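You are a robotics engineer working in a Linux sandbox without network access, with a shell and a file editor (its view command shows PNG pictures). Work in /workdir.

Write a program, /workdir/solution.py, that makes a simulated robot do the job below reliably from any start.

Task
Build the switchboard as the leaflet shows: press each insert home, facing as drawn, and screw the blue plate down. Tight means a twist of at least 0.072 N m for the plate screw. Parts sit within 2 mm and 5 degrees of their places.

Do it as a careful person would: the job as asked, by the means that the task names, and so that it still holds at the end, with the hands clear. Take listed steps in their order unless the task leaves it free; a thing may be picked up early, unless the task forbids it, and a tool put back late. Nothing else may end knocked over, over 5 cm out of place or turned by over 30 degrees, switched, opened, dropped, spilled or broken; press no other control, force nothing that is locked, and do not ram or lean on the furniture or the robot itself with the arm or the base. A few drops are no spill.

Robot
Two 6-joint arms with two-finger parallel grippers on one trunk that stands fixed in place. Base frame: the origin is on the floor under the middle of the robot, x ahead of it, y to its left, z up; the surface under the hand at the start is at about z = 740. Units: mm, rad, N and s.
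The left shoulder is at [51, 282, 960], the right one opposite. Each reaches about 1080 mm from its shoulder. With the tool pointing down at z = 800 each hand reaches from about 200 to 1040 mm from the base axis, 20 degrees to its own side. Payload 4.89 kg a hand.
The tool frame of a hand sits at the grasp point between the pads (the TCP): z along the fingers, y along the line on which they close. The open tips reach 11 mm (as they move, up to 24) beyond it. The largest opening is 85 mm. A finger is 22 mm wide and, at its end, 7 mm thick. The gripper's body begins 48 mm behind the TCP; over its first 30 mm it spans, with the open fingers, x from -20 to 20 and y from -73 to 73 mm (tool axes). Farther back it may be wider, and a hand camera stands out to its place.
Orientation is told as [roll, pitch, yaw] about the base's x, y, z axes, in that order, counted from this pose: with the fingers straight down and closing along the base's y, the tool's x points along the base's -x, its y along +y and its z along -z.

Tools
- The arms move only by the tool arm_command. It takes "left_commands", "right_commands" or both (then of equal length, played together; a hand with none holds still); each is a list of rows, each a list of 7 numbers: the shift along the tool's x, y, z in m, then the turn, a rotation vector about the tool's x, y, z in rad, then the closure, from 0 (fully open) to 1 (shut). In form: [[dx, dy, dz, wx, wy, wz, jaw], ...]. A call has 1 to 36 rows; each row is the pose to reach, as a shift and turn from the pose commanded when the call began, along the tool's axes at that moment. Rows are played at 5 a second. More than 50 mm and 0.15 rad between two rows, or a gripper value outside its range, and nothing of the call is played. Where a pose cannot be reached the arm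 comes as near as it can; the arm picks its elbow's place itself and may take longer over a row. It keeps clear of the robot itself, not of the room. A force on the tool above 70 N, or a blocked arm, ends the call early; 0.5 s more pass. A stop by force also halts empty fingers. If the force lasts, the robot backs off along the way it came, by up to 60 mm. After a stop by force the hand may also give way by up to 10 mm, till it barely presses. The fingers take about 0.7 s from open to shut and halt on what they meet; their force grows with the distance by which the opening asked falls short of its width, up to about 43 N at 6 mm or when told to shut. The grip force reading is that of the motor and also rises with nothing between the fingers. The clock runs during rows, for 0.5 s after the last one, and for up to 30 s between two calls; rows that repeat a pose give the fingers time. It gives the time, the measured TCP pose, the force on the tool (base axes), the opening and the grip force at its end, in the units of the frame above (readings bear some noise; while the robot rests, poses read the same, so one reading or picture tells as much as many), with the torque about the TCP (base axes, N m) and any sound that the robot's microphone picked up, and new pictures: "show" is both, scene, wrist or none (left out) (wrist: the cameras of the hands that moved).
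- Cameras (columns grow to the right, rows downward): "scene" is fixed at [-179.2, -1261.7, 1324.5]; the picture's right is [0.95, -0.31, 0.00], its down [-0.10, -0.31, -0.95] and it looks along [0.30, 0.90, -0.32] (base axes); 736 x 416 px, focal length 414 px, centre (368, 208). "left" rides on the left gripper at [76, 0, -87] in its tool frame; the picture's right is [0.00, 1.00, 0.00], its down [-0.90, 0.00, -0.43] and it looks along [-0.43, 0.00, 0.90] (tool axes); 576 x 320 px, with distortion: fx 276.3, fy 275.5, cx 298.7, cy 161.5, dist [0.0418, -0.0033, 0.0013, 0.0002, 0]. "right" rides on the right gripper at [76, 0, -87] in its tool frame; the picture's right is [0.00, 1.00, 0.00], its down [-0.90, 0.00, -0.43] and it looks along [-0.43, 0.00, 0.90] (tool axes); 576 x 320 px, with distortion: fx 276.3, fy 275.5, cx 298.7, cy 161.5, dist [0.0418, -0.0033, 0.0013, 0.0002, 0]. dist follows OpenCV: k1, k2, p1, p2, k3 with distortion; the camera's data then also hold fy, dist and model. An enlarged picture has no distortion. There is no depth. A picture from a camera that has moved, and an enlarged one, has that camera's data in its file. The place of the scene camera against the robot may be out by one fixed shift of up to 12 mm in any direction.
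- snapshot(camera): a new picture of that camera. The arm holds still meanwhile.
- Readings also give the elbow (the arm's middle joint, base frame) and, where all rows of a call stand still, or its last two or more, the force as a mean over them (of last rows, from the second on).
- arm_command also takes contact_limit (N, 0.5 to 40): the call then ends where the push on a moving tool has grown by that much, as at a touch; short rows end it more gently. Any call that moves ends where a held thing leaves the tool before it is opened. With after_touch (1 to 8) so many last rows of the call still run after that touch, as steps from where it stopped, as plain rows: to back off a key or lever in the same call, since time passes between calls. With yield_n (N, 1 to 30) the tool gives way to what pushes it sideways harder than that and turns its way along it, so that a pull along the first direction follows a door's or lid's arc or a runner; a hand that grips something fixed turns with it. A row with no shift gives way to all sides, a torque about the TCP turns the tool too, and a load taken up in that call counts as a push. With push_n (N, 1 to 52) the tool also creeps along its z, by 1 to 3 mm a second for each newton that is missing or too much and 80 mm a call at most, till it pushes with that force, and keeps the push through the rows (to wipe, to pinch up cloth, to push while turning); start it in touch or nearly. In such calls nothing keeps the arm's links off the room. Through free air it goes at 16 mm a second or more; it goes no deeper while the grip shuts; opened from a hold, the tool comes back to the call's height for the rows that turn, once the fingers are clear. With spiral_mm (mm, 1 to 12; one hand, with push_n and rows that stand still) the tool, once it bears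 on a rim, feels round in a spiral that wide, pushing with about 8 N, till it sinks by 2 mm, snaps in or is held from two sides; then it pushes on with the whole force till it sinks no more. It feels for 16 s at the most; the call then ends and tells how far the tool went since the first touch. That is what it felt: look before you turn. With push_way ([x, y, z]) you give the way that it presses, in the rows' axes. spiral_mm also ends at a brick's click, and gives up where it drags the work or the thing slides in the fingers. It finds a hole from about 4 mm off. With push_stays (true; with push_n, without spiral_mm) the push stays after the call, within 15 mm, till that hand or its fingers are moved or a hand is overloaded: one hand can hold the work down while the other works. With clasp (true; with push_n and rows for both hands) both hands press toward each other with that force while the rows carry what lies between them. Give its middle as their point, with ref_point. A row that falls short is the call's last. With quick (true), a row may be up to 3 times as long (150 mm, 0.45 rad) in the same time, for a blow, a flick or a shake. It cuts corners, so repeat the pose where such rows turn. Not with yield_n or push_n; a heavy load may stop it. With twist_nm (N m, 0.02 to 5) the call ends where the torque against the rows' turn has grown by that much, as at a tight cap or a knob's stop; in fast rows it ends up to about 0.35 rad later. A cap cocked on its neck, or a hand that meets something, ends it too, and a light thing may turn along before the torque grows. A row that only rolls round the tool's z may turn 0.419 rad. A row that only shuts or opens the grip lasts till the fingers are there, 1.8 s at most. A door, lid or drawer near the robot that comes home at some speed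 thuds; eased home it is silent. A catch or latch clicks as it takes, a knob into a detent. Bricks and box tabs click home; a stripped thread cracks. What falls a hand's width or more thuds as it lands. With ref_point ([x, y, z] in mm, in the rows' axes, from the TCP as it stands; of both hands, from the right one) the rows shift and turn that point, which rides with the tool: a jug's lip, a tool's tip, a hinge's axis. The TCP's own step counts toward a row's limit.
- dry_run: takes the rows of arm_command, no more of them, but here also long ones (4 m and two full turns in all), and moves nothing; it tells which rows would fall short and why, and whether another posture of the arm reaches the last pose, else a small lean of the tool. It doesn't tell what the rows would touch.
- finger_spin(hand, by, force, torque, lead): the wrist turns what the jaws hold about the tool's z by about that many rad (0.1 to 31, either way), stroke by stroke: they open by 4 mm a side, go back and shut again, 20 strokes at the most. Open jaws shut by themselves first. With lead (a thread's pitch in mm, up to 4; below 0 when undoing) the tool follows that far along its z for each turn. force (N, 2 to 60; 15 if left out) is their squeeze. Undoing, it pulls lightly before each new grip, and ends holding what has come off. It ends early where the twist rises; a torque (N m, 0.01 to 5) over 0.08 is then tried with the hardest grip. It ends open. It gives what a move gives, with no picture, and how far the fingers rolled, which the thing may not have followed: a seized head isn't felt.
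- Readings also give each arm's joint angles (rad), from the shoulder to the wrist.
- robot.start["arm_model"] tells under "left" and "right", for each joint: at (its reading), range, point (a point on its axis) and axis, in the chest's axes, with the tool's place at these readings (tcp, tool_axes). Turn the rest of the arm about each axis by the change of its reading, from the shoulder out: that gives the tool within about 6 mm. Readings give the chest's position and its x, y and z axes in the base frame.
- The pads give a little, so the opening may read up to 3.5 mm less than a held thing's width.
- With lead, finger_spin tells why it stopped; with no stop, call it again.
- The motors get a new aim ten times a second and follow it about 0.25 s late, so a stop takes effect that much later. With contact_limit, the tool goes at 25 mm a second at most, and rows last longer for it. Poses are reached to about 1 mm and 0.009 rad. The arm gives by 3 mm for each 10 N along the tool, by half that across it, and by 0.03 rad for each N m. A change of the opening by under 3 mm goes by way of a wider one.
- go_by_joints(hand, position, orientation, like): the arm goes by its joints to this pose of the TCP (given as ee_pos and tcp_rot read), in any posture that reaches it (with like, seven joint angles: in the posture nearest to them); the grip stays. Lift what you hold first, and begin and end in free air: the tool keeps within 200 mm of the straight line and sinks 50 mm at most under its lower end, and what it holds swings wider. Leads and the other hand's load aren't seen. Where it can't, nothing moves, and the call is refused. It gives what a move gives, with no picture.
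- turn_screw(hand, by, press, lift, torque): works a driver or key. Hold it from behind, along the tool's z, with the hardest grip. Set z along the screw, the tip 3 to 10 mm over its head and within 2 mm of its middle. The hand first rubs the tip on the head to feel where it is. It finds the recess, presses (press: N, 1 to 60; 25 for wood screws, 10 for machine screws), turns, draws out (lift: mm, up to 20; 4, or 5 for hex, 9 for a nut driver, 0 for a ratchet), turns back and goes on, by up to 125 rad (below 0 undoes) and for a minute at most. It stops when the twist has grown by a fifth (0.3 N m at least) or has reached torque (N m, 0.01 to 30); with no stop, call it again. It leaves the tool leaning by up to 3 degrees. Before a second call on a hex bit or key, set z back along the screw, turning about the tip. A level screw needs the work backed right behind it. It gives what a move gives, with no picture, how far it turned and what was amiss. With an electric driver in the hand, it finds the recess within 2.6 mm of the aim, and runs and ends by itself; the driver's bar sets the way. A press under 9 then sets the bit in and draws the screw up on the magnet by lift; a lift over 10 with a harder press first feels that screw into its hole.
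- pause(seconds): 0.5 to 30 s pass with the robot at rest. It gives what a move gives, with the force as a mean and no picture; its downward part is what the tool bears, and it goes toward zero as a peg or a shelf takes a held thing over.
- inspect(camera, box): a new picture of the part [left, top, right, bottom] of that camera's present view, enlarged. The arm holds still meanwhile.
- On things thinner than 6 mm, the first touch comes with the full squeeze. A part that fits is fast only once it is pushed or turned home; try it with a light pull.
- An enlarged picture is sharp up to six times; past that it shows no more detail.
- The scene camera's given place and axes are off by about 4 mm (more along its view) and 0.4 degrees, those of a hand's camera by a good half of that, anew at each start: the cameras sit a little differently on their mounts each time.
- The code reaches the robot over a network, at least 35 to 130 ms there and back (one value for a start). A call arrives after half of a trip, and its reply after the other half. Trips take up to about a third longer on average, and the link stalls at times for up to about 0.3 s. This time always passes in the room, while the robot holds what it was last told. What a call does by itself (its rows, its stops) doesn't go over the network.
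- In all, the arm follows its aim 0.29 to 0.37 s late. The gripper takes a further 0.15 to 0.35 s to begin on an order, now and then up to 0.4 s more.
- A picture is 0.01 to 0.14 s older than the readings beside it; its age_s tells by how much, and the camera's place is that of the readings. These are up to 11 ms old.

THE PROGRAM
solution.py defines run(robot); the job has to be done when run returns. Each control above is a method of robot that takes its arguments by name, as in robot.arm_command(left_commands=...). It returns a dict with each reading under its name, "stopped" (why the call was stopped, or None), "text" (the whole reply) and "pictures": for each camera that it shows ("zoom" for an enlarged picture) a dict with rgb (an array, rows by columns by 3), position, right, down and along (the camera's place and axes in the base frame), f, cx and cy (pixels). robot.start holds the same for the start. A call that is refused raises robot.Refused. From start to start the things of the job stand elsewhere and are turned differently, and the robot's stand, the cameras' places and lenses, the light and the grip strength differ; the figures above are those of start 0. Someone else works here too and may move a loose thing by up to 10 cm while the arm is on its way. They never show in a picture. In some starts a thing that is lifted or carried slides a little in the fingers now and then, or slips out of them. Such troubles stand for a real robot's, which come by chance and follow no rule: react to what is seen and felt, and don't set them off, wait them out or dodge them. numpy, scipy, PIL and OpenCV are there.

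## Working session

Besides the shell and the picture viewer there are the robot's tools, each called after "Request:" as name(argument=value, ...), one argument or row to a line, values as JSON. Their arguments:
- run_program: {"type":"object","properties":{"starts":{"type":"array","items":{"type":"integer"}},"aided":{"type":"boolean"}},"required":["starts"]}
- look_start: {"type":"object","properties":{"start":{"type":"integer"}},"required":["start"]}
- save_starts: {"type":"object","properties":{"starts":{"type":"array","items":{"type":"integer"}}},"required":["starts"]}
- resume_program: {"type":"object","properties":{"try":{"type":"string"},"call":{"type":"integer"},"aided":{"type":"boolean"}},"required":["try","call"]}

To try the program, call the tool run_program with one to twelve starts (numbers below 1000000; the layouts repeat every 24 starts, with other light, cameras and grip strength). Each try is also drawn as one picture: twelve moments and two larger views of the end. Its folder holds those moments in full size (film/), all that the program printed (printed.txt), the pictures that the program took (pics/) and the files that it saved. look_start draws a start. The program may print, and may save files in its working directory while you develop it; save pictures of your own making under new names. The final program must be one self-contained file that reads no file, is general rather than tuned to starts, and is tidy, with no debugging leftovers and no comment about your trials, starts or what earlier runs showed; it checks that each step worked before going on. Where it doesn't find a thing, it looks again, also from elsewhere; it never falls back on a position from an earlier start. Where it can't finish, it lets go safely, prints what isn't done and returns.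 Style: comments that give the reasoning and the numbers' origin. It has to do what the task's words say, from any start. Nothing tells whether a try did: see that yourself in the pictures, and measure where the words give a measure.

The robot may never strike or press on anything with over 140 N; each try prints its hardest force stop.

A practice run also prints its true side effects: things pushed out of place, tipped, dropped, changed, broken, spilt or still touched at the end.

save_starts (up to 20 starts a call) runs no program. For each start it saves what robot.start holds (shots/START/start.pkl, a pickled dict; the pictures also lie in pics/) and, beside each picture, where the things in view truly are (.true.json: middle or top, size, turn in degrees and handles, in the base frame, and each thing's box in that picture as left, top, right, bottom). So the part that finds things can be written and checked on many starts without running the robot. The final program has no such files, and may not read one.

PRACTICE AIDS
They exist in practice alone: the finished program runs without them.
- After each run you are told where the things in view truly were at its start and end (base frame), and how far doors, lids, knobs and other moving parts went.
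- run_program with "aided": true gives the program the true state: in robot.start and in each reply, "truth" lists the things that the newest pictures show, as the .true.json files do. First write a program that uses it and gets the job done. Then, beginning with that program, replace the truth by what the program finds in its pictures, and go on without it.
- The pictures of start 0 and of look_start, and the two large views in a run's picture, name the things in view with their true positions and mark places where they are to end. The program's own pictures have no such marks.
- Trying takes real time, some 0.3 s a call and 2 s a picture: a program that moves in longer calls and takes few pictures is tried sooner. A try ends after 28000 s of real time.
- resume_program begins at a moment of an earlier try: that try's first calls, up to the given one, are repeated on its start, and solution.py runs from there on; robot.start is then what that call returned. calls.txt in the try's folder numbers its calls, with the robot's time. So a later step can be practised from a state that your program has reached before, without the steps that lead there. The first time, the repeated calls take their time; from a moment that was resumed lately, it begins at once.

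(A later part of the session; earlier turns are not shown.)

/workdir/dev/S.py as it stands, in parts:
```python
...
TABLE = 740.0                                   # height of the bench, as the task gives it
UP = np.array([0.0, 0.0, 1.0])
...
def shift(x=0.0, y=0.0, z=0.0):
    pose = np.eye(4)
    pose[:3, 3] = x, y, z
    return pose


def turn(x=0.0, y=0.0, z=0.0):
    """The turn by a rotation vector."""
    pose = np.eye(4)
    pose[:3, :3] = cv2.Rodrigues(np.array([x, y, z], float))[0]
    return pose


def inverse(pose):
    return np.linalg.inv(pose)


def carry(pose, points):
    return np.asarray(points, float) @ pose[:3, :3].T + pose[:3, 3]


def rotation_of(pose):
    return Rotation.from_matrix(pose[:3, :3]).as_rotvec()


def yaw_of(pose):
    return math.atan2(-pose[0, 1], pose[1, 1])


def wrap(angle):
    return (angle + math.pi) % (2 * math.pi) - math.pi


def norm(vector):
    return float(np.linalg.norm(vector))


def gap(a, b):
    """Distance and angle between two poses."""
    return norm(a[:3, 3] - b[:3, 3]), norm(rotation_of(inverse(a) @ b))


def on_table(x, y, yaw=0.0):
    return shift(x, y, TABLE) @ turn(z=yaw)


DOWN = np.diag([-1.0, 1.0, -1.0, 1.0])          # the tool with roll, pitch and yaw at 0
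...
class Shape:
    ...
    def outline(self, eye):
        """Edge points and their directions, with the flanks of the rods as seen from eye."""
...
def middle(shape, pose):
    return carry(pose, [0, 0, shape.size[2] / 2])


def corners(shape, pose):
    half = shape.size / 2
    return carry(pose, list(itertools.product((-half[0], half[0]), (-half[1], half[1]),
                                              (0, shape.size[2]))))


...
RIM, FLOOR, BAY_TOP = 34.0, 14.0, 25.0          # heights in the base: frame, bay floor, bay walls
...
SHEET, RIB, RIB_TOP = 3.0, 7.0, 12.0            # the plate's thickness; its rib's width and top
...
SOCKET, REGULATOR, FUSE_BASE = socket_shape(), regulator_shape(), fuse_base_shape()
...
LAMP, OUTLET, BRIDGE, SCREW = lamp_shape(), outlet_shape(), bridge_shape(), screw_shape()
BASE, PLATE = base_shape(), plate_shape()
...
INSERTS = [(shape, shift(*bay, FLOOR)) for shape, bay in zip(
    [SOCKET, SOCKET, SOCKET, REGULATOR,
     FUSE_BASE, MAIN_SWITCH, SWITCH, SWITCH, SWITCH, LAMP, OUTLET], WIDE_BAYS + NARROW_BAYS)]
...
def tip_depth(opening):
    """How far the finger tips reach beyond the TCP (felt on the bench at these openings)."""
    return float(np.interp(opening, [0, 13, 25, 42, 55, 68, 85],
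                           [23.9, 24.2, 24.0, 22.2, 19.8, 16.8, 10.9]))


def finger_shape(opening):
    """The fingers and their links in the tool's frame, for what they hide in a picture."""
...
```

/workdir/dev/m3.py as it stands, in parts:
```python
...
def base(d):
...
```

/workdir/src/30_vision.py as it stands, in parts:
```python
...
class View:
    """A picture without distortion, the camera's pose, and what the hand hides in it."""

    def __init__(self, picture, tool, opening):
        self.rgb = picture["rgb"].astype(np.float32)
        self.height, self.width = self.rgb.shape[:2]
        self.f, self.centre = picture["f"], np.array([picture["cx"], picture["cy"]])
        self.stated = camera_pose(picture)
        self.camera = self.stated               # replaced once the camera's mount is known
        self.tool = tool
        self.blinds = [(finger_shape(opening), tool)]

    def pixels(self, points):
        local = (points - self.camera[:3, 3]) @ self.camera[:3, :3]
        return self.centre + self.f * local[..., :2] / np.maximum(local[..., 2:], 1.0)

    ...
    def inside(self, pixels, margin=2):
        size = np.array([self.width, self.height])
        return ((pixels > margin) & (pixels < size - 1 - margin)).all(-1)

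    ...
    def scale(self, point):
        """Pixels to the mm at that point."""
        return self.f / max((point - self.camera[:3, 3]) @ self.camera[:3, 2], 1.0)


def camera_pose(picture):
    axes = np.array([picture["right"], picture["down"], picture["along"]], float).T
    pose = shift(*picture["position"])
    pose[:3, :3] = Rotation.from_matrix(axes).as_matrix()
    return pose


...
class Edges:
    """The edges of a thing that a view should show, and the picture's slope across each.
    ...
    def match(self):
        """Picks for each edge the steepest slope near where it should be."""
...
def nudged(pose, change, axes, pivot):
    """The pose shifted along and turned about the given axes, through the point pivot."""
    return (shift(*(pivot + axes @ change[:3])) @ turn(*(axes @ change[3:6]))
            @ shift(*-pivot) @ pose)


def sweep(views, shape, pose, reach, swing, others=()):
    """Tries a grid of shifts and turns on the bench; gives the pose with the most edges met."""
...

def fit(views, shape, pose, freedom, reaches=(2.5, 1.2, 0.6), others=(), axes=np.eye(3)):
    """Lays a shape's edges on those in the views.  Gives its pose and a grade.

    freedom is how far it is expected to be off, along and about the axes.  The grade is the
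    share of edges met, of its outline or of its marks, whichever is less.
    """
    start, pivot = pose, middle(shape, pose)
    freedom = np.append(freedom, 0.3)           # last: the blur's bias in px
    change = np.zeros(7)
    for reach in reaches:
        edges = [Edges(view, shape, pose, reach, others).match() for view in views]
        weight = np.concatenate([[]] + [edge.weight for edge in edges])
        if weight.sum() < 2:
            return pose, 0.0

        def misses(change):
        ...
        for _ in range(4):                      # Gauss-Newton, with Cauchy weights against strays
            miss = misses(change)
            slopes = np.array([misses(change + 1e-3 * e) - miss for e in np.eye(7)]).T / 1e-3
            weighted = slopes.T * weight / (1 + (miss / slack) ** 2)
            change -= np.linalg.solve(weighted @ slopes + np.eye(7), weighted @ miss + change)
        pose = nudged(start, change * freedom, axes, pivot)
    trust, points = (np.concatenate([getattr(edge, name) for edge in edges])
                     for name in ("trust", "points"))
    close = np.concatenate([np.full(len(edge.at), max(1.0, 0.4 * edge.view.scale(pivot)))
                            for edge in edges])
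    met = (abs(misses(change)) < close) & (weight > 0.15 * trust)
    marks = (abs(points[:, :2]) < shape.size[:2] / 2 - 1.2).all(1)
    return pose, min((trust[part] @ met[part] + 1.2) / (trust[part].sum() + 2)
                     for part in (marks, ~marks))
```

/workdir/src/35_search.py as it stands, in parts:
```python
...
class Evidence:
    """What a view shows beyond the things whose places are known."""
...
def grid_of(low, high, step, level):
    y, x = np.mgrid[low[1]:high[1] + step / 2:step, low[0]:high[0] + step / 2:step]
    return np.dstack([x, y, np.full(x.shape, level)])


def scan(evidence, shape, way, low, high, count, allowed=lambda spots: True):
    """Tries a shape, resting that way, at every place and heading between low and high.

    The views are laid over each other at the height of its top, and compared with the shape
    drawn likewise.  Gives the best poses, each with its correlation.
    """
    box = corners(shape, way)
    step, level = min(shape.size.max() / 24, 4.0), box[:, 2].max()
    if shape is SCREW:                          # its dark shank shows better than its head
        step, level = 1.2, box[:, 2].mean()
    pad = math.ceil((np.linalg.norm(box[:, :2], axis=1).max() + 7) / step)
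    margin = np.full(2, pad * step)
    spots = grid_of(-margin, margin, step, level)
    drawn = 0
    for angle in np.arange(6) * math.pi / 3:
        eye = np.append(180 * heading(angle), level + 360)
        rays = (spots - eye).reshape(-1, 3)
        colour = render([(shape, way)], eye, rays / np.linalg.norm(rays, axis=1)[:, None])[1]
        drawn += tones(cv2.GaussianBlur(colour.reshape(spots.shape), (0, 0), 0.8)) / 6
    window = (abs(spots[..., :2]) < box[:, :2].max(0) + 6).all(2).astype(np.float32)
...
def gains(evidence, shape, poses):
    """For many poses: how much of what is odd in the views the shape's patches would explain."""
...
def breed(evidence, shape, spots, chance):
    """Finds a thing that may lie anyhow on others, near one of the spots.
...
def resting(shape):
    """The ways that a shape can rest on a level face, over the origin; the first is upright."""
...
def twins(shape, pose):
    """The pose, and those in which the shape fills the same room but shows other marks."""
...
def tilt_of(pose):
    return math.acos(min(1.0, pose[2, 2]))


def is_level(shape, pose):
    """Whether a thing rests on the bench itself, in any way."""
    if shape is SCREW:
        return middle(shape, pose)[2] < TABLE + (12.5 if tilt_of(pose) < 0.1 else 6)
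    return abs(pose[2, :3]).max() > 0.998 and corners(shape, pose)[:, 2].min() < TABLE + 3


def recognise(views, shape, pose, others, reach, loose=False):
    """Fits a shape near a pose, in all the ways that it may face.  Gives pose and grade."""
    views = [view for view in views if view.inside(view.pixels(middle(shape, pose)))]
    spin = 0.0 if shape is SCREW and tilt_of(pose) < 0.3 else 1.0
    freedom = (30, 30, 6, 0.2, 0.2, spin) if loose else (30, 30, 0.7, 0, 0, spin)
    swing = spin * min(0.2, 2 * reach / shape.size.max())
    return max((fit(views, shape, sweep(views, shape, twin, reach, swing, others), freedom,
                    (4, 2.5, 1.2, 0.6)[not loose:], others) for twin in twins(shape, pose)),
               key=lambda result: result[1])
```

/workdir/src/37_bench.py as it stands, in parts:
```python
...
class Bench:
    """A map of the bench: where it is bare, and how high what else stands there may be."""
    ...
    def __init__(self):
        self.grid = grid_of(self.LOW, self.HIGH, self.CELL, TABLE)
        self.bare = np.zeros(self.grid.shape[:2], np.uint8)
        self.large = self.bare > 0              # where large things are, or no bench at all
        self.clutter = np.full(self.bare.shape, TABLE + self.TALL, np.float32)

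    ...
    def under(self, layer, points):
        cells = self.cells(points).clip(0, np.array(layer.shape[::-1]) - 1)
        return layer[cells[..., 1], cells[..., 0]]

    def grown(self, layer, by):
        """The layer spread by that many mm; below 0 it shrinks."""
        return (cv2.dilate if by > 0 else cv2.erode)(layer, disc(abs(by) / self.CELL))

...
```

View /workdir/v/a.png

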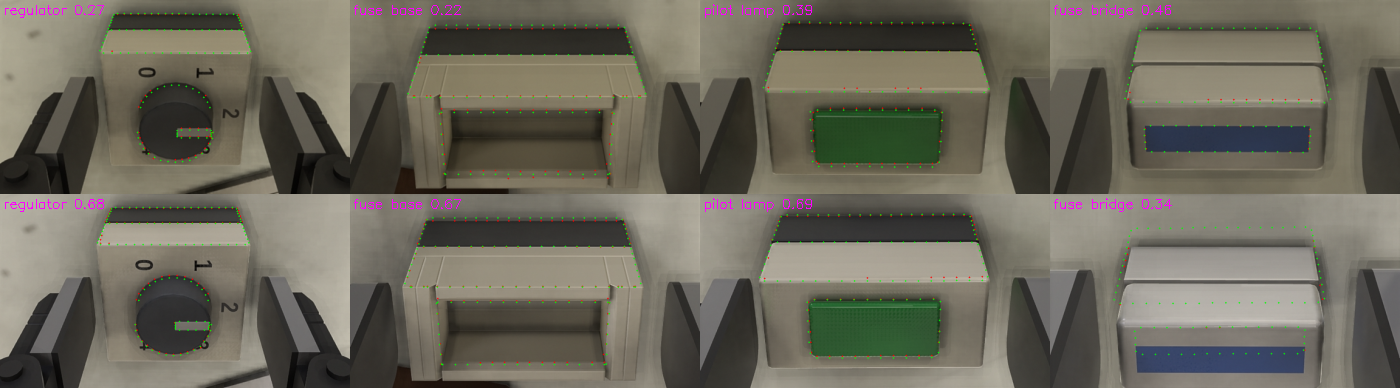

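```bash
cd /workdir && python3 - <<'E'
p='src/30_vision.py'; s=open(p).read()
a=s.index("    def __init__(self, picture, tool, opening):"); b=s.index("    def pixels(self")
s=s[:a]+'''    def __init__(self, picture, in_hand):
        self.rgb = picture["rgb"].astype(np.float32)
        self.height, self.width = self.rgb.shape[:2]
        self.f, self.centre = picture["f"], np.array([picture["cx"], picture["cy"]])
        self.stated = camera_pose(picture)
        self.in_hand = in_hand                  # shapes, with their poses in the tool's frame

    def place(self, camera, tool):
        self.camera, self.tool = camera, tool
        self.blinds = [(shape, tool @ pose) for shape, pose in self.in_hand]
        return self

'''+s[b:]
s=s.replace('''others=(), axes=np.eye(3)):
    """Lays a shape's edges on those in the views.  Gives its pose and a grade.

    freedom is how far it is expected to be off, along and about the axes.  The grade is the
    share of edges met, of its outline or of its marks, whichever is less.
    """''','''others=(), axes=np.eye(3),
        judge=np.mean):
    """Lays a shape's edges on those in the views.  Gives its pose and a grade.

    freedom is how far it is expected to be off, along and about the axes.  The grade is what
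    judge makes of two shares of edges met: that of its marks and that of its outline.
    """''')
s=s.replace("max(1.0, 0.4 * edge.view.scale(pivot))","max(1.0, 0.55 * edge.view.scale(pivot))")
s=s.replace('''    return pose, min((trust[part] @ met[part] + 1.2) / (trust[part].sum() + 2)
                     for part in (marks, ~marks))''','''    return pose, judge([(trust[part] @ met[part] + 1.2) / (trust[part].sum() + 2)
                        for part in (marks, ~marks)])''')
s=s.replace("    start, pivot = pose, middle(shape, pose)\n    freedom = np.append","    start, pivot = pose, middle(shape, pose)\n    freedom = np.append")
open(p,'w').write(s)
p='src/35_search.py'; s=open(p).read()
a=s.index("def recognise(")
s=s[:a]+'''def leeway(shape, pose):
    """How far a thing may be off its pose.  One view tells the distance of a small thing only
    to 2 mm, so what rests on the bench is kept at the bench's height."""
    spin = 0.0 if shape is SCREW and tilt_of(pose) < 0.1 else 1.0
    if not is_level(shape, pose):
        return 30, 30, 6, 0.2, 0.2, spin
    return 30, 30, 0.7 if shape in (BASE, PLATE) else 0.05, 0, 0, spin


def recognise(views, shape, pose, others, reach):
    """Fits a shape near a pose, in all the ways that it may face.  Gives pose and grade.

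    The inserts share their outlines, so the grade is that of the marks where it is less.
    """
    views = [view for view in views if view.inside(view.pixels(middle(shape, pose)))]
    freedom = leeway(shape, pose)
    swing = freedom[5] * min(0.2, 2 * reach / shape.size.max())
    reaches = (2.5, 1.2, 0.6) if is_level(shape, pose) else (4, 2.5, 1.2, 0.6)
    return max((fit(views, shape, sweep(views, shape, twin, reach, swing, others), freedom,
                    reaches, others, judge=min) for twin in twins(shape, pose)),
               key=lambda result: result[1])
'''
s=s.replace('''    if shape is SCREW:
        return middle(shape, pose)[2] < TABLE + (12.5 if tilt_of(pose) < 0.1 else 6)
    return abs(pose[2, :3]).max() > 0.998 and corners(shape, pose)[:, 2].min() < TABLE + 3
''','''    return any(abs(way[2, 3] + TABLE - pose[2, 3]) < 5 and abs(way[2, 2] - pose[2, 2]) < 1e-6
               for way in resting(shape))
''')
s=s.replace('''    """Whether a thing rests on the bench itself, in any way."""''','''    """Whether a pose is one of those in which a thing rests on the bench itself."""''')
open(p,'w').write(s)
E
cat > src/40_arm.py <<'E'


# -------------------------------------------------------------------------------------- arms

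class Trouble(Exception):
    """A step did not work out; the text says what was seen or felt."""


def heading(angle):
    return np.array([math.cos(angle), math.sin(angle)])


def leaning(lean):
    """The turn that makes the fingers point that way off straight down; its length is the angle."""
    return turn(lean[1], -lean[0], 0)


def tool_pose(point, yaw, lean=(0.0, 0.0)):
    return shift(*point) @ leaning(lean) @ turn(z=yaw) @ DOWN


def lean_of(pose):
    level = pose[:2, 2]
    return level * math.atan2(norm(level), -pose[2, 2]) / max(norm(level), 1e-9)


@functools.lru_cache(None)
def hand_points(opening):
    """Points all over the hand, in the tool's frame; closer together toward the finger tips."""
    body = [[-20, -73, -78, 20, 73, -48], [-42, -45, -190, 42, 45, -78],
            [20, -45, -125, 102, 45, -72]]     # the task's figures; last, the camera
    points = []
    for box in [*finger_shape(opening).blocks[:, :6], *body]:
        low, high = np.reshape(box, (2, 3))
        step = np.interp(tip_depth(opening) - high[2], [0, 70], [4, 22])
        counts = np.ceil((high - low) / step).astype(int)
        shares = np.array(list(np.ndindex(*counts + 1))) / counts
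        points.append(low + (high - low) * shares[(shares % 1 == 0).any(1)])
    return np.vstack(points)


class Arm:
    """One arm with its gripper and camera."""

    STRIDE, SWING = 45.0, 0.14                  # of a row; the robot takes 50 mm and 0.15 rad
    JOINT = 50 * np.array([[*heading(k * math.pi / 4), -0.7] for k in range(8)] + [[0, 0, -1.1]])

    def __init__(self, robot, side):
        self.robot, self.side = robot, side
        model = robot.start["arm_model"][side]
        point, axis = np.array(model["point"]), np.array(model["axis"])
        self.foot = point[0] + robot.start["chest position"]
        # Lengths from the robot's own model: upper arm and forearm, the wrist's sideways
        # offset, its short link, and the way from its middle to the TCP.
        links = [point[3] - point[1], point[4] - point[3]]
        self.span = sum(norm(link - axis[1] * (link @ axis[1])) for link in links)
        self.offset = (point[6] - point[0]) @ axis[1]
        self.link = abs((point[6] - point[4]) @ axis[5])
        self.hand = abs((model["tcp"] - point[5]) @ axis[6])
        self.roll_limit = model["range"][6][1]
        sign = np.sign(self.foot[1])            # parked, it is out of the other arm's way
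        self.parked = tool_pose([400, 700 * sign, TABLE + 340], 0.6 * sign)

        self.bias = np.zeros(3)                 # added to its readings, see calibrate
        self.fix = np.eye(4)                    # from the camera's stated place to its true one
        self.asked = 85.0                       # the opening asked of the fingers
        self.load = self.held = None            # the thing held, and its pose in the tool's frame
        self.width = 0.0                        # its width between the pads
        self.read(robot.start)
        picture = robot.start["pictures"][side]
        self.lens = picture["f"], np.array([picture["cx"], picture["cy"]])
        self.frame = np.array(picture["rgb"].shape[1::-1])
        self.mount = inverse(self.pose) @ camera_pose(picture)

    def read(self, reply):
        self.pose = shift(*self.bias + reply[self.side + "_ee_pos"])
        self.pose[:3, :3] = (Rotation.from_euler("xyz", reply[self.side + "_tcp_rot"]).as_matrix()
                             @ DOWN[:3, :3])
        self.opening = reply[self.side + "_gripper_width"]
        self.force = np.array(reply[self.side + "_ft_force"])
        self.stopped, self.text = reply["stopped"] or "", reply["text"]

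    # ---- reach

    def bearing(self, point):
        return math.atan2(point[1] - self.foot[1], point[0] - self.foot[0])

    def posture(self, pose):
        """For a pose of the tool: the length that the arm has to spare, its bearing, the roll of
        its wrist, and the places of the wrist's three joints."""
        wrist = carry(pose, [0, 0, -self.hand])
        sideways = self.offset / max(norm((wrist - self.foot)[:2]), abs(self.offset))
        bearing = self.bearing(wrist) - math.asin(sideways)
        (x, y, z), (c, s) = pose[:3, 2], heading(bearing)
        link = np.array([-z * c, -z * s, x * c + y * s])
        link /= max(norm(link), 1e-9)
        bend = wrist - self.link * link
        end = bend - self.offset * np.array([-s, c, 0])
        roll = math.atan2(-link @ pose[:3, 1], -link @ pose[:3, 0])
        return self.span - norm(end - self.foot), bearing, roll, np.array([wrist, bend, end])

    def reaches(self, pose, spare=6.0):
        """With under 6 mm to spare the elbow is within 0.25 rad of straight."""
        left, _, roll, _ = self.posture(pose)
        return left > spare and abs(roll) < self.roll_limit - 0.06

    def drawn_in(self, pose):
        """The pose, moved toward the arm's foot as far as it is beyond reach."""
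        for _ in range(6):
            left, bearing, _, _ = self.posture(pose)
            pose = shift(*min(left - 2, 0) * heading(bearing)) @ pose
        return pose

    def body(self, pose, opening):
        """Points on the hand and under the wrist's joints."""
        joints = self.posture(pose)[3][:, None] + self.JOINT
        return np.vstack([carry(pose, hand_points(round(opening))), *joints])

    def angles(self, pose):
        """Yaw and lean of a pose; the yaw is counted the way that the wrist can go."""
        lean = lean_of(pose)
        yaw = yaw_of(leaning(-lean) @ pose)
        _, bearing, roll, _ = self.posture(pose)
        return bearing + roll + wrap(yaw - bearing - roll), lean

    # ---- moves

    def play(self, poses, openings=None, **options):
        """Plays poses as rows.  They count from where the tool is, so misses do not add up."""
        back, rows = inverse(self.pose), []
        for pose, self.asked in zip(poses, openings or [self.asked] * len(poses)):
            step = back @ pose
            rows.append([*map(float, step[:3, 3] / 1000), *map(float, rotation_of(step)),
                         float(np.clip(1 - self.asked / 85, 0, 1))])
        try:
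            self.read(self.robot.arm_command(**{self.side + "_commands": rows}, **options))
        except self.robot.Refused as refusal:
            raise Trouble(f"a move was refused ({refusal})") from refusal
        if self.load:
            self.load.pose = self.pose @ self.held
            if "left the tool" in self.stopped or self.opening < self.width / 2:
                self.load = None
                raise Trouble("it left the fingers")

    def path(self, start, goal, stride=STRIDE):
        (yaw0, lean0), (yaw1, lean1) = self.angles(start), self.angles(goal)
        count = max(1, math.ceil(max(gap(start, goal)[0] / stride,
                                     (abs(yaw1 - yaw0) + norm(lean1 - lean0)) / self.SWING)))
        return [tool_pose(start[:3, 3] + k * (goal - start)[:3, 3], yaw0 + k * (yaw1 - yaw0),
                          lean0 + k * (lean1 - lean0)) for k in np.arange(1, count + 1) / count]

    def move(self, *goals, stride=STRIDE, rest=1, **options):
        """Goes through the goals in straight lines, then rests for some rows."""
        poses = [pose for a, b in zip((self.pose, *goals), goals)
                 for pose in self.path(a, b, stride)] + [goals[-1]] * rest
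        while poses:
            poses[:1] = self.path(self.pose, poses[0], self.STRIDE + 4)
            # A call turns by less than half a turn, where a rotation vector would flip over.
            count = 1
            while count < min(36, len(poses)) and gap(self.pose, poses[count])[1] < 2.6:
                count += 1
            self.play(poses[:count], **options)
            if self.stopped or gap(self.pose, poses[count - 1])[0] > 15:
                raise Trouble(f"the {self.side} arm stopped short ({self.stopped})")
            del poses[:count]

    def creep(self, goal):
        """A slow move near things, which ends at a touch."""
        self.move(goal, stride=5.0, contact_limit=8.0)

    def rise(self, height):
        self.move(self.drawn_in(shift(z=height) @ self.pose), stride=15.0)

    def servo(self, goal, within, swing, tries=6):
        """A move misses by up to 1 mm.  Short ones take that out; they overshoot, hence 0.7."""
        for _ in range(tries):
            way, spin = (goal - self.pose)[:3, 3], rotation_of(goal @ inverse(self.pose))
            if norm(way[:2]) < within and abs(way[2]) < 0.7 and abs(spin[2]) < swing:
                break
            change = np.append(0.7 * way, np.clip(spin * [0.3, 0.3, 0.7], -0.08, 0.08))
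            self.play([nudged(self.pose, change, np.eye(3), self.pose[:3, 3])] * 2)

    def push(self, force, rows, **options):
        """Creeps straight down till it bears with that force, for so many rows."""
        self.play([self.pose] * rows, push_n=force, push_way=list(map(float, -self.pose[2, :3])),
                  **options)

    def grip(self, opening):
        self.play([self.pose] * 3, [opening] * 3)

    def release(self, play):
        """Takes the push off (the arm gives 0.3 mm a newton), then opens by play."""
        self.move(shift(z=0.3 * np.clip(self.force[2] - 1, 0, 25)) @ self.pose)
        self.load = None
        self.grip(self.width + play)

    # ---- camera

    def aim(self, point, bearing, slant, distance):
        """The tool's pose that has the camera see point from that distance, along a line with
        that bearing and slant from straight down.  The point is 0.1 rad off the picture's
        middle, away from the fingers."""
        own_slant = math.acos(self.mount[2, 2])
        line = np.append(math.sin(slant) * heading(bearing), -math.cos(slant))
        pose = tool_pose(point - distance * line, bearing,
                         (slant + 0.1 - own_slant) * heading(bearing))
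        return pose @ shift(*-self.mount[:3, 3])

    def look(self, points=None, margin=6.0):
        """An enlarged picture that holds the points, or the whole view; it has no distortion."""
        box = [0, 0, *self.frame]
        if points is not None:
            local = carry(inverse(self.pose @ self.mount @ self.fix), points)
            pixels = self.lens[1] + self.lens[0] * local[:, :2] / np.maximum(local[:, 2:], 20)
            edge = margin * self.lens[0] / max(local[:, 2].mean(), 20)
            low = np.clip(pixels.min(0) - edge, 0, self.frame - 20)
            high = np.clip(pixels.max(0) + edge, low + 20, self.frame)
            box = [*low, *high]
        reply = self.robot.inspect(camera=self.side, box=[int(value) for value in box])
        in_hand = [(finger_shape(self.opening), np.eye(4))]
        if self.load and points is None:
            in_hand.append((self.load.shape, self.held))
        return self.place(View(reply["pictures"]["zoom"], in_hand))

    def place(self, view):
        stated = shift(*self.bias) @ view.stated
        return view.place(stated @ self.fix, stated @ inverse(self.mount))

    def calibrate(self, views, pose):
        """Finds the camera's true place on the hand from views of the base from all round.

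        Gives the base's pose as this arm measures it.
        """
        # The task gives the mount's error as about 2.5 mm and 0.004 rad, more along the view.
        freedom = np.array([20, 20, 3, 0, 0, 0.2, 4, 4, 8, 0.005, 0.005, 0.005, 0.3])
        change = np.zeros(len(freedom))
        guesses = [sweep([view], BASE, pose, 12, 0.05) for view in views]

        def unpack(change):
            change = change * freedom
            self.fix = shift(*change[6:9]) @ turn(*change[9:12])
            for view in views:
                self.place(view)
            return nudged(pose, change, np.eye(3), pose[:3, 3])

        def misses(change):
            moved, blur = unpack(change), change[12] * freedom[12]
            return np.concatenate([edge.weight * (edge.misses(moved) - blur) for edge in edges]
                                  + [0.5 * change])

        for reach in 4.0, 2.0, 1.0:
            edges = [Edges(view, BASE, guess, reach).match() for view, guess in zip(views, guesses)]
            change = least_squares(misses, change, loss="soft_l1", f_scale=0.3, max_nfev=25).x
            guesses = [unpack(change)] * len(views)
        return guesses[0]

    def agree(self, measured, agreed):
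        """Shifts the readings, so that both arms tell the same place for one point."""
        self.bias = self.bias + agreed - measured
        self.pose = shift(*agreed - measured) @ self.pose
E
cat > src/42_place.py <<'E'


# ------------------------------------------------------------------- looking and getting about

class Thing:
    """A loose thing.  While its place is not known, pose tells where to look first."""

    def __init__(self, shape, pose, known=True):
        self.shape, self.pose, self.known = shape, pose, known


class Workplace:
    """What is known of the bench, and how the arms get about and look there."""

    SURE, LIKELY, FAINT = 0.65, 0.45, 0.3       # grades; wrong shapes seldom get over 0.4
    HEADROOM = 10.0                             # kept between a travelling hand and all else

    def __init__(self, robot):
        self.arms = Arm(robot, "right"), Arm(robot, "left")
        self.busy = self.arms[0]                # one arm works at a time, the other is parked
        self.bench = Bench()
        self.chance = np.random.default_rng(0)
        self.base = None
        self.fitted = []                        # shapes with their seats in the base's frame
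        self.loose = []

    def board(self):
        if self.base is None:
            return []
        return [(BASE, self.base)] + [(shape, self.base @ seat) for shape, seat in self.fitted]

    def scene(self, without=None):
        return self.board() + [(thing.shape, thing.pose) for thing in self.loose
                               if thing.known and thing is not without]

    # ---- getting about

    def skyline(self):
        """The height to keep over, 12 mm wide of things; a stray insert may stand anywhere."""
        heights = np.maximum(self.bench.heights(self.scene()), self.bench.clutter)
        return self.bench.grown(np.maximum(heights, TABLE + REGULATOR.size[2]), 12) + self.HEADROOM

    def sunk(self, points, layer):
        """How far the points lie under a layer of heights, at the most."""
        return float((self.bench.under(layer, points) - points[:, 2]).max())

    def route(self, arm, goal):
        """Goes up, over what is in the way, and down.  Under the skyline it feels its way."""
        skyline, goal = self.skyline(), arm.drawn_in(goal)
        poses, lifts = [arm.pose, *arm.path(arm.pose, goal, 30.0)], []
        for pose in poses:
            points = arm.body(pose, max(arm.opening, arm.asked))
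            if arm.load:
                points = np.vstack([points, carry(pose @ arm.held, arm.load.shape.points)])
            lifts.append(max(0.0, self.sunk(points, skyline)))
        levels = np.array([pose[2, 3] for pose in poses]) + lifts
        levels = np.minimum(np.maximum.accumulate(levels),
                            np.maximum.accumulate(levels[::-1])[::-1])
        poses = [arm.drawn_in(shift(z=level - pose[2, 3]) @ pose)
                 for pose, level in zip(poses, levels)]
        # The arm lags and would cut the first corner, so it waits there for two rows.
        arm.move(*poses[:1] * (2 if lifts[0] else 0), *poses, stride=40.0, rest=2)
        if lifts[-1] > self.HEADROOM / 2:
            arm.creep(goal)
        elif lifts[-1]:
            arm.move(goal)

    def park(self, arm):
        if gap(arm.pose, arm.parked)[0] > 30:
            self.route(arm, arm.parked)

    def travel(self, arm, goal):
        self.park(self.arms[arm is self.arms[0]])
        self.busy = arm
        self.route(arm, goal)

    def nearest(self, point):
        """The arm to look at a point with: the one at work, unless it is a long way for it."""
        return min(self.arms, key=lambda arm: max(norm((point - arm.foot)[:2]), 900)
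                   - 40 * (arm is self.busy))

    # ---- looking

    def views_of(self, arm, point, sights, box=None):
        """Pictures of a point.  A sight is the turn from the arm's bearing, slant and distance.

        A sight that is out of reach or too near to something is swung toward the arm.
        """
        skyline, views, outward = self.skyline(), [], arm.bearing(point)
        if not arm.load:
            arm.asked = 85.0                    # wide open, the fingers leave the middle free
        for angle, slant, distance in sights:
            for swing in np.arange(0, 1, 0.08):
                pose = (shift(*point) @ leaning(swing * heading(outward)) @ shift(*-point)
                        @ arm.aim(point, outward + angle, slant, distance))
                if arm.reaches(pose, 10) and self.sunk(arm.body(pose, 85), skyline) <= 0:
                    self.travel(arm, pose)
                    views.append(arm.look(box, 20))
                    break
        return views

    def overview(self, arm, x, y, distance):
        point = np.array([x, y, TABLE])
        return self.views_of(arm, point, [(-arm.bearing(point), 0.2, distance)])

    def top(self):
        """The part that shows best where the board is, and its seat."""
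        return next((part for part in self.fitted if part[0] is PLATE), (BASE, np.eye(4)))

    def track_board(self, views, reach=6.0):
        """Each push shifts the board a little, so its pose is taken anew.  Tells if it shows."""
        shape, seat = self.top()
        others = [part for part in self.scene() if part[0] is not shape]
        pose = sweep(views, shape, self.base @ seat, reach, reach / 80, others)
        pose, grade = fit(views, shape, pose, (30, 30, 0.7, 0, 0, 1), others=others)
        if grade > self.LIKELY:
            self.base = pose @ inverse(seat)
        return grade > self.LIKELY

    def find_board(self, arm):
        """Looks for the board from high up, from one place after the other."""
        shape, seat = self.top()
        on_it = [(part, inverse(seat) @ place) for part, place in self.fitted if part is not shape]
        for y, x in itertools.product((-100, -400, 200, -650, 450), (760, 1000, 520)):
            for view in self.overview(arm, x, y, 450):
                places = scan([Evidence(view, [])], shape, shift(z=TABLE) @ seat,
                              np.array([x - 250, y - 350]), np.array([x + 300, y + 350]), 8)
                found = [recognise([view], shape, pose,
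                                   [(part, pose @ place) for part, place in on_it], 12)
                         for pose, _ in places]
                pose, grade = max(found, key=lambda result: result[1], default=(None, 0))
                if grade > self.SURE:
                    self.base = pose @ inverse(seat)
                    return
        raise Trouble("the wooden base was not found")

    def measure(self, thing):
        """Looks at a thing from close by; from all round unless it stands upright."""
        shape, pose = thing.shape, thing.pose
        upright = is_level(shape, pose) and tilt_of(pose) < 0.1
        sights = [(angle, 0.35 if upright else 0.5, max(190, 1.1 * shape.size.max()))
                  for angle in ((-0.8, 0.8) if upright else (-2.3, -0.8, 0.8, 2.3))]
        point = middle(shape, pose)
        views = self.views_of(self.nearest(point), point, sights, corners(shape, pose))
        if not views:
            return 0.0
        thing.pose, grade = recognise(views, shape, pose, self.scene(thing), 7)
        return grade * self.is_vacant(thing)

    def is_vacant(self, thing):
        """Whether no other known thing is where this one is thought to be."""
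        centre = middle(thing.shape, thing.pose)
        for shape, pose in self.scene(thing):
            size = np.minimum(shape.size, [999, 999, {BASE: FLOOR, PLATE: SHEET}.get(shape, 999)])
            if (abs(carry(inverse(pose), centre) - size * UP / 2) < size / 2 + 2).all():
                return False
        return True

    def guesses(self, views, shape, point):
        """Poses near a point where the views may show a shape, lying anyhow; the best first."""
        scene, low, high = self.scene(), point[:2] - 150, point[:2] + 150
        evidence = [Evidence(view, scene) for view in views]
        poses = [pose for way in resting(shape)
                 for pose, _ in scan(evidence, shape, shift(z=TABLE) @ way, low, high, 2,
                                     lambda spots: ~self.bench.under(self.bench.large, spots))]
        # It may also lean on other things or lie on the board, where something odd shows.
        spots = grid_of(low, high, 3.0, TABLE)
        spots[..., 2] = self.bench.under(self.bench.grown(self.bench.heights(scene), 4), spots)
        odd, free = np.array([item.read(item.odd, spots + UP * shape.size.min() / 2)
                              for item in evidence]).transpose(1, 0, 2, 3)
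        spots = spots[((odd * free).sum(0) > 0.5 * free.sum(0) + 0.1)
                      & (self.bench.under(self.bench.bare, spots) > 0)]
        if len(spots):
            poses += breed(evidence, shape, spots, self.chance)
        found = [recognise(views, shape, pose, scene, 4) for pose in poses]
        found = [(pose, grade) for pose, grade in found
                 if grade > self.FAINT and self.is_vacant(Thing(shape, pose))]
        if not found:
            return []
        gain = gains(evidence, shape, np.array([pose for pose, _ in found]))
        # Edges and colours count alike; a level pose is likelier than a tilted one.
        worth = [grade + 0.7 * share + 0.1 * is_level(shape, pose)
                 for (pose, grade), share in zip(found, gain / abs(gain).max())]
        return [found[k][0] for k in np.argsort(worth)[::-1] if gain[k] > 0]

    def seek(self, thing):
        """Looks for a thing where it was last, then farther and farther round."""
        shape, last = thing.shape, middle(thing.shape, thing.pose) * [1, 1, 0] + TABLE * UP
        points = grid_of(last[:2] - 880, last[:2] + 880, 220, TABLE).reshape(-1, 3)
        near_bare = self.bench.grown(self.bench.bare * (self.bench.clutter <= TABLE), 80)
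        points = [point for point in points if self.bench.under(near_bare, point)]
        for point in [last] + sorted(points, key=lambda point: norm(point - last))[:20]:
            first = self.chance.uniform(-0.5, 0.5)
            views = self.views_of(self.nearest(point), point + 15 * UP,
                                  [(first + angle, 0.35, 290) for angle in (-1.9, 0, 1.9)])
            if not views:
                continue
            self.track_board(views)
            best, tried = (self.LIKELY, None), []
            for pose in self.guesses(views, shape, point):
                if len(tried) < 3 and best[0] < self.SURE and all(
                        gap(pose, other)[0] > 4 for other in tried):
                    tried.append(pose)
                    guess = Thing(shape, pose)
                    best = max(best, (self.measure(guess), guess.pose), key=lambda pair: pair[0])
            if best[1] is not None:
                thing.pose, thing.known = best[1], True
                return
        raise Trouble("it was not found on the bench")

    # ---- the first look round

    def calibrate(self, arm):
        """Five views of the base tell where the camera sits, and where this arm has the base."""
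        sights = (0, 0.1, 240), (0, 0.55, 200), (1.5, 0.3, 270), (2.6, 0.15, 230), (-1.5, 0.3, 270)
        for _ in range(3):
            views = self.views_of(arm, carry(self.base, [0, 0, RIM]), sights,
                                  corners(BASE, self.base))
            if len(views) > 2:
                pose, grade = recognise(views, BASE, arm.calibrate(views, self.base), [], 1)
                if grade > self.SURE:
                    if arm is self.arms[0]:
                        self.base = on_table(*pose[:2, 3], yaw_of(pose))
                    arm.agree(pose[:3, 3], self.base[:3, 3])
                    return
            arm.fix = np.eye(4)
            self.find_board(arm)
        raise Trouble(f"the {arm.side} camera got no good views of the base")

    def survey(self):
        """Finds the board, maps the bench round it, and finds the loose things."""
        self.find_board(self.arms[0])
        views = []
        # A view from 400 mm holds 300 by 500 mm sharply enough; eight of them overlap well.
        for arm, rows in zip(self.arms, ((-20, -270), (230, 480))):
            self.calibrate(arm)
            for x, y in (-110, rows[0]), (170, rows[0]), (170, rows[1]), (-110, rows[1]):
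                views += self.overview(arm, *self.base[:2, 3] + (x, y), 400)
        wanted = collections.Counter([PLATE] + [shape for shape, _ in INSERTS] + [SCREW] * 4)
        low, high = self.base[:2, 3] - (300, 480), self.base[:2, 3] + (400, 620)
        for kinds in [PLATE], [shape for shape in wanted if shape not in (PLATE, SCREW)], [SCREW]:
            evidence = [Evidence(view, self.scene()) for view in views]
            allowed = ~self.bench.large
            guesses = []
            for shape in kinds:
                for pose, likeness in scan(evidence, shape, shift(z=TABLE), low, high,
                                           2 * wanted[shape] + 2,
                                           lambda spots: self.bench.under(allowed, spots)):
                    pose, grade = recognise(views, shape, pose, self.scene(), 4)
                    guesses.append((grade + likeness, grade, Thing(shape, pose)))
            guesses.sort(key=lambda guess: -guess[0])
            # What is plain from afar is taken at once.  The rest, and the screws, which are a
            # few pixels wide from there, get a close look once the map tells the way.
            for close in False, True:
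                for _, grade, thing in guesses:
                    if wanted[thing.shape] and self.is_vacant(thing) and thing not in self.loose:
                        if (self.measure(thing) > self.LIKELY if close and grade > self.FAINT
                                else grade > self.SURE and thing.shape is not SCREW):
                            self.loose.append(thing)
                            wanted[thing.shape] -= 1
                self.learn(views)
        self.loose += [Thing(shape, self.base, False) for shape in wanted.elements()]

    def learn(self, views):
        scene = self.scene()
        self.bench.learn([Evidence(view, scene) for view in views], scene)
E
sed -i 's/self.clutter = np.full(self.bare.shape, TABLE + self.TALL, np.float32)/self.clutter = np.full(self.bare.shape, TABLE, np.float32)/' src/37_bench.py
```

```text
(no output)
```

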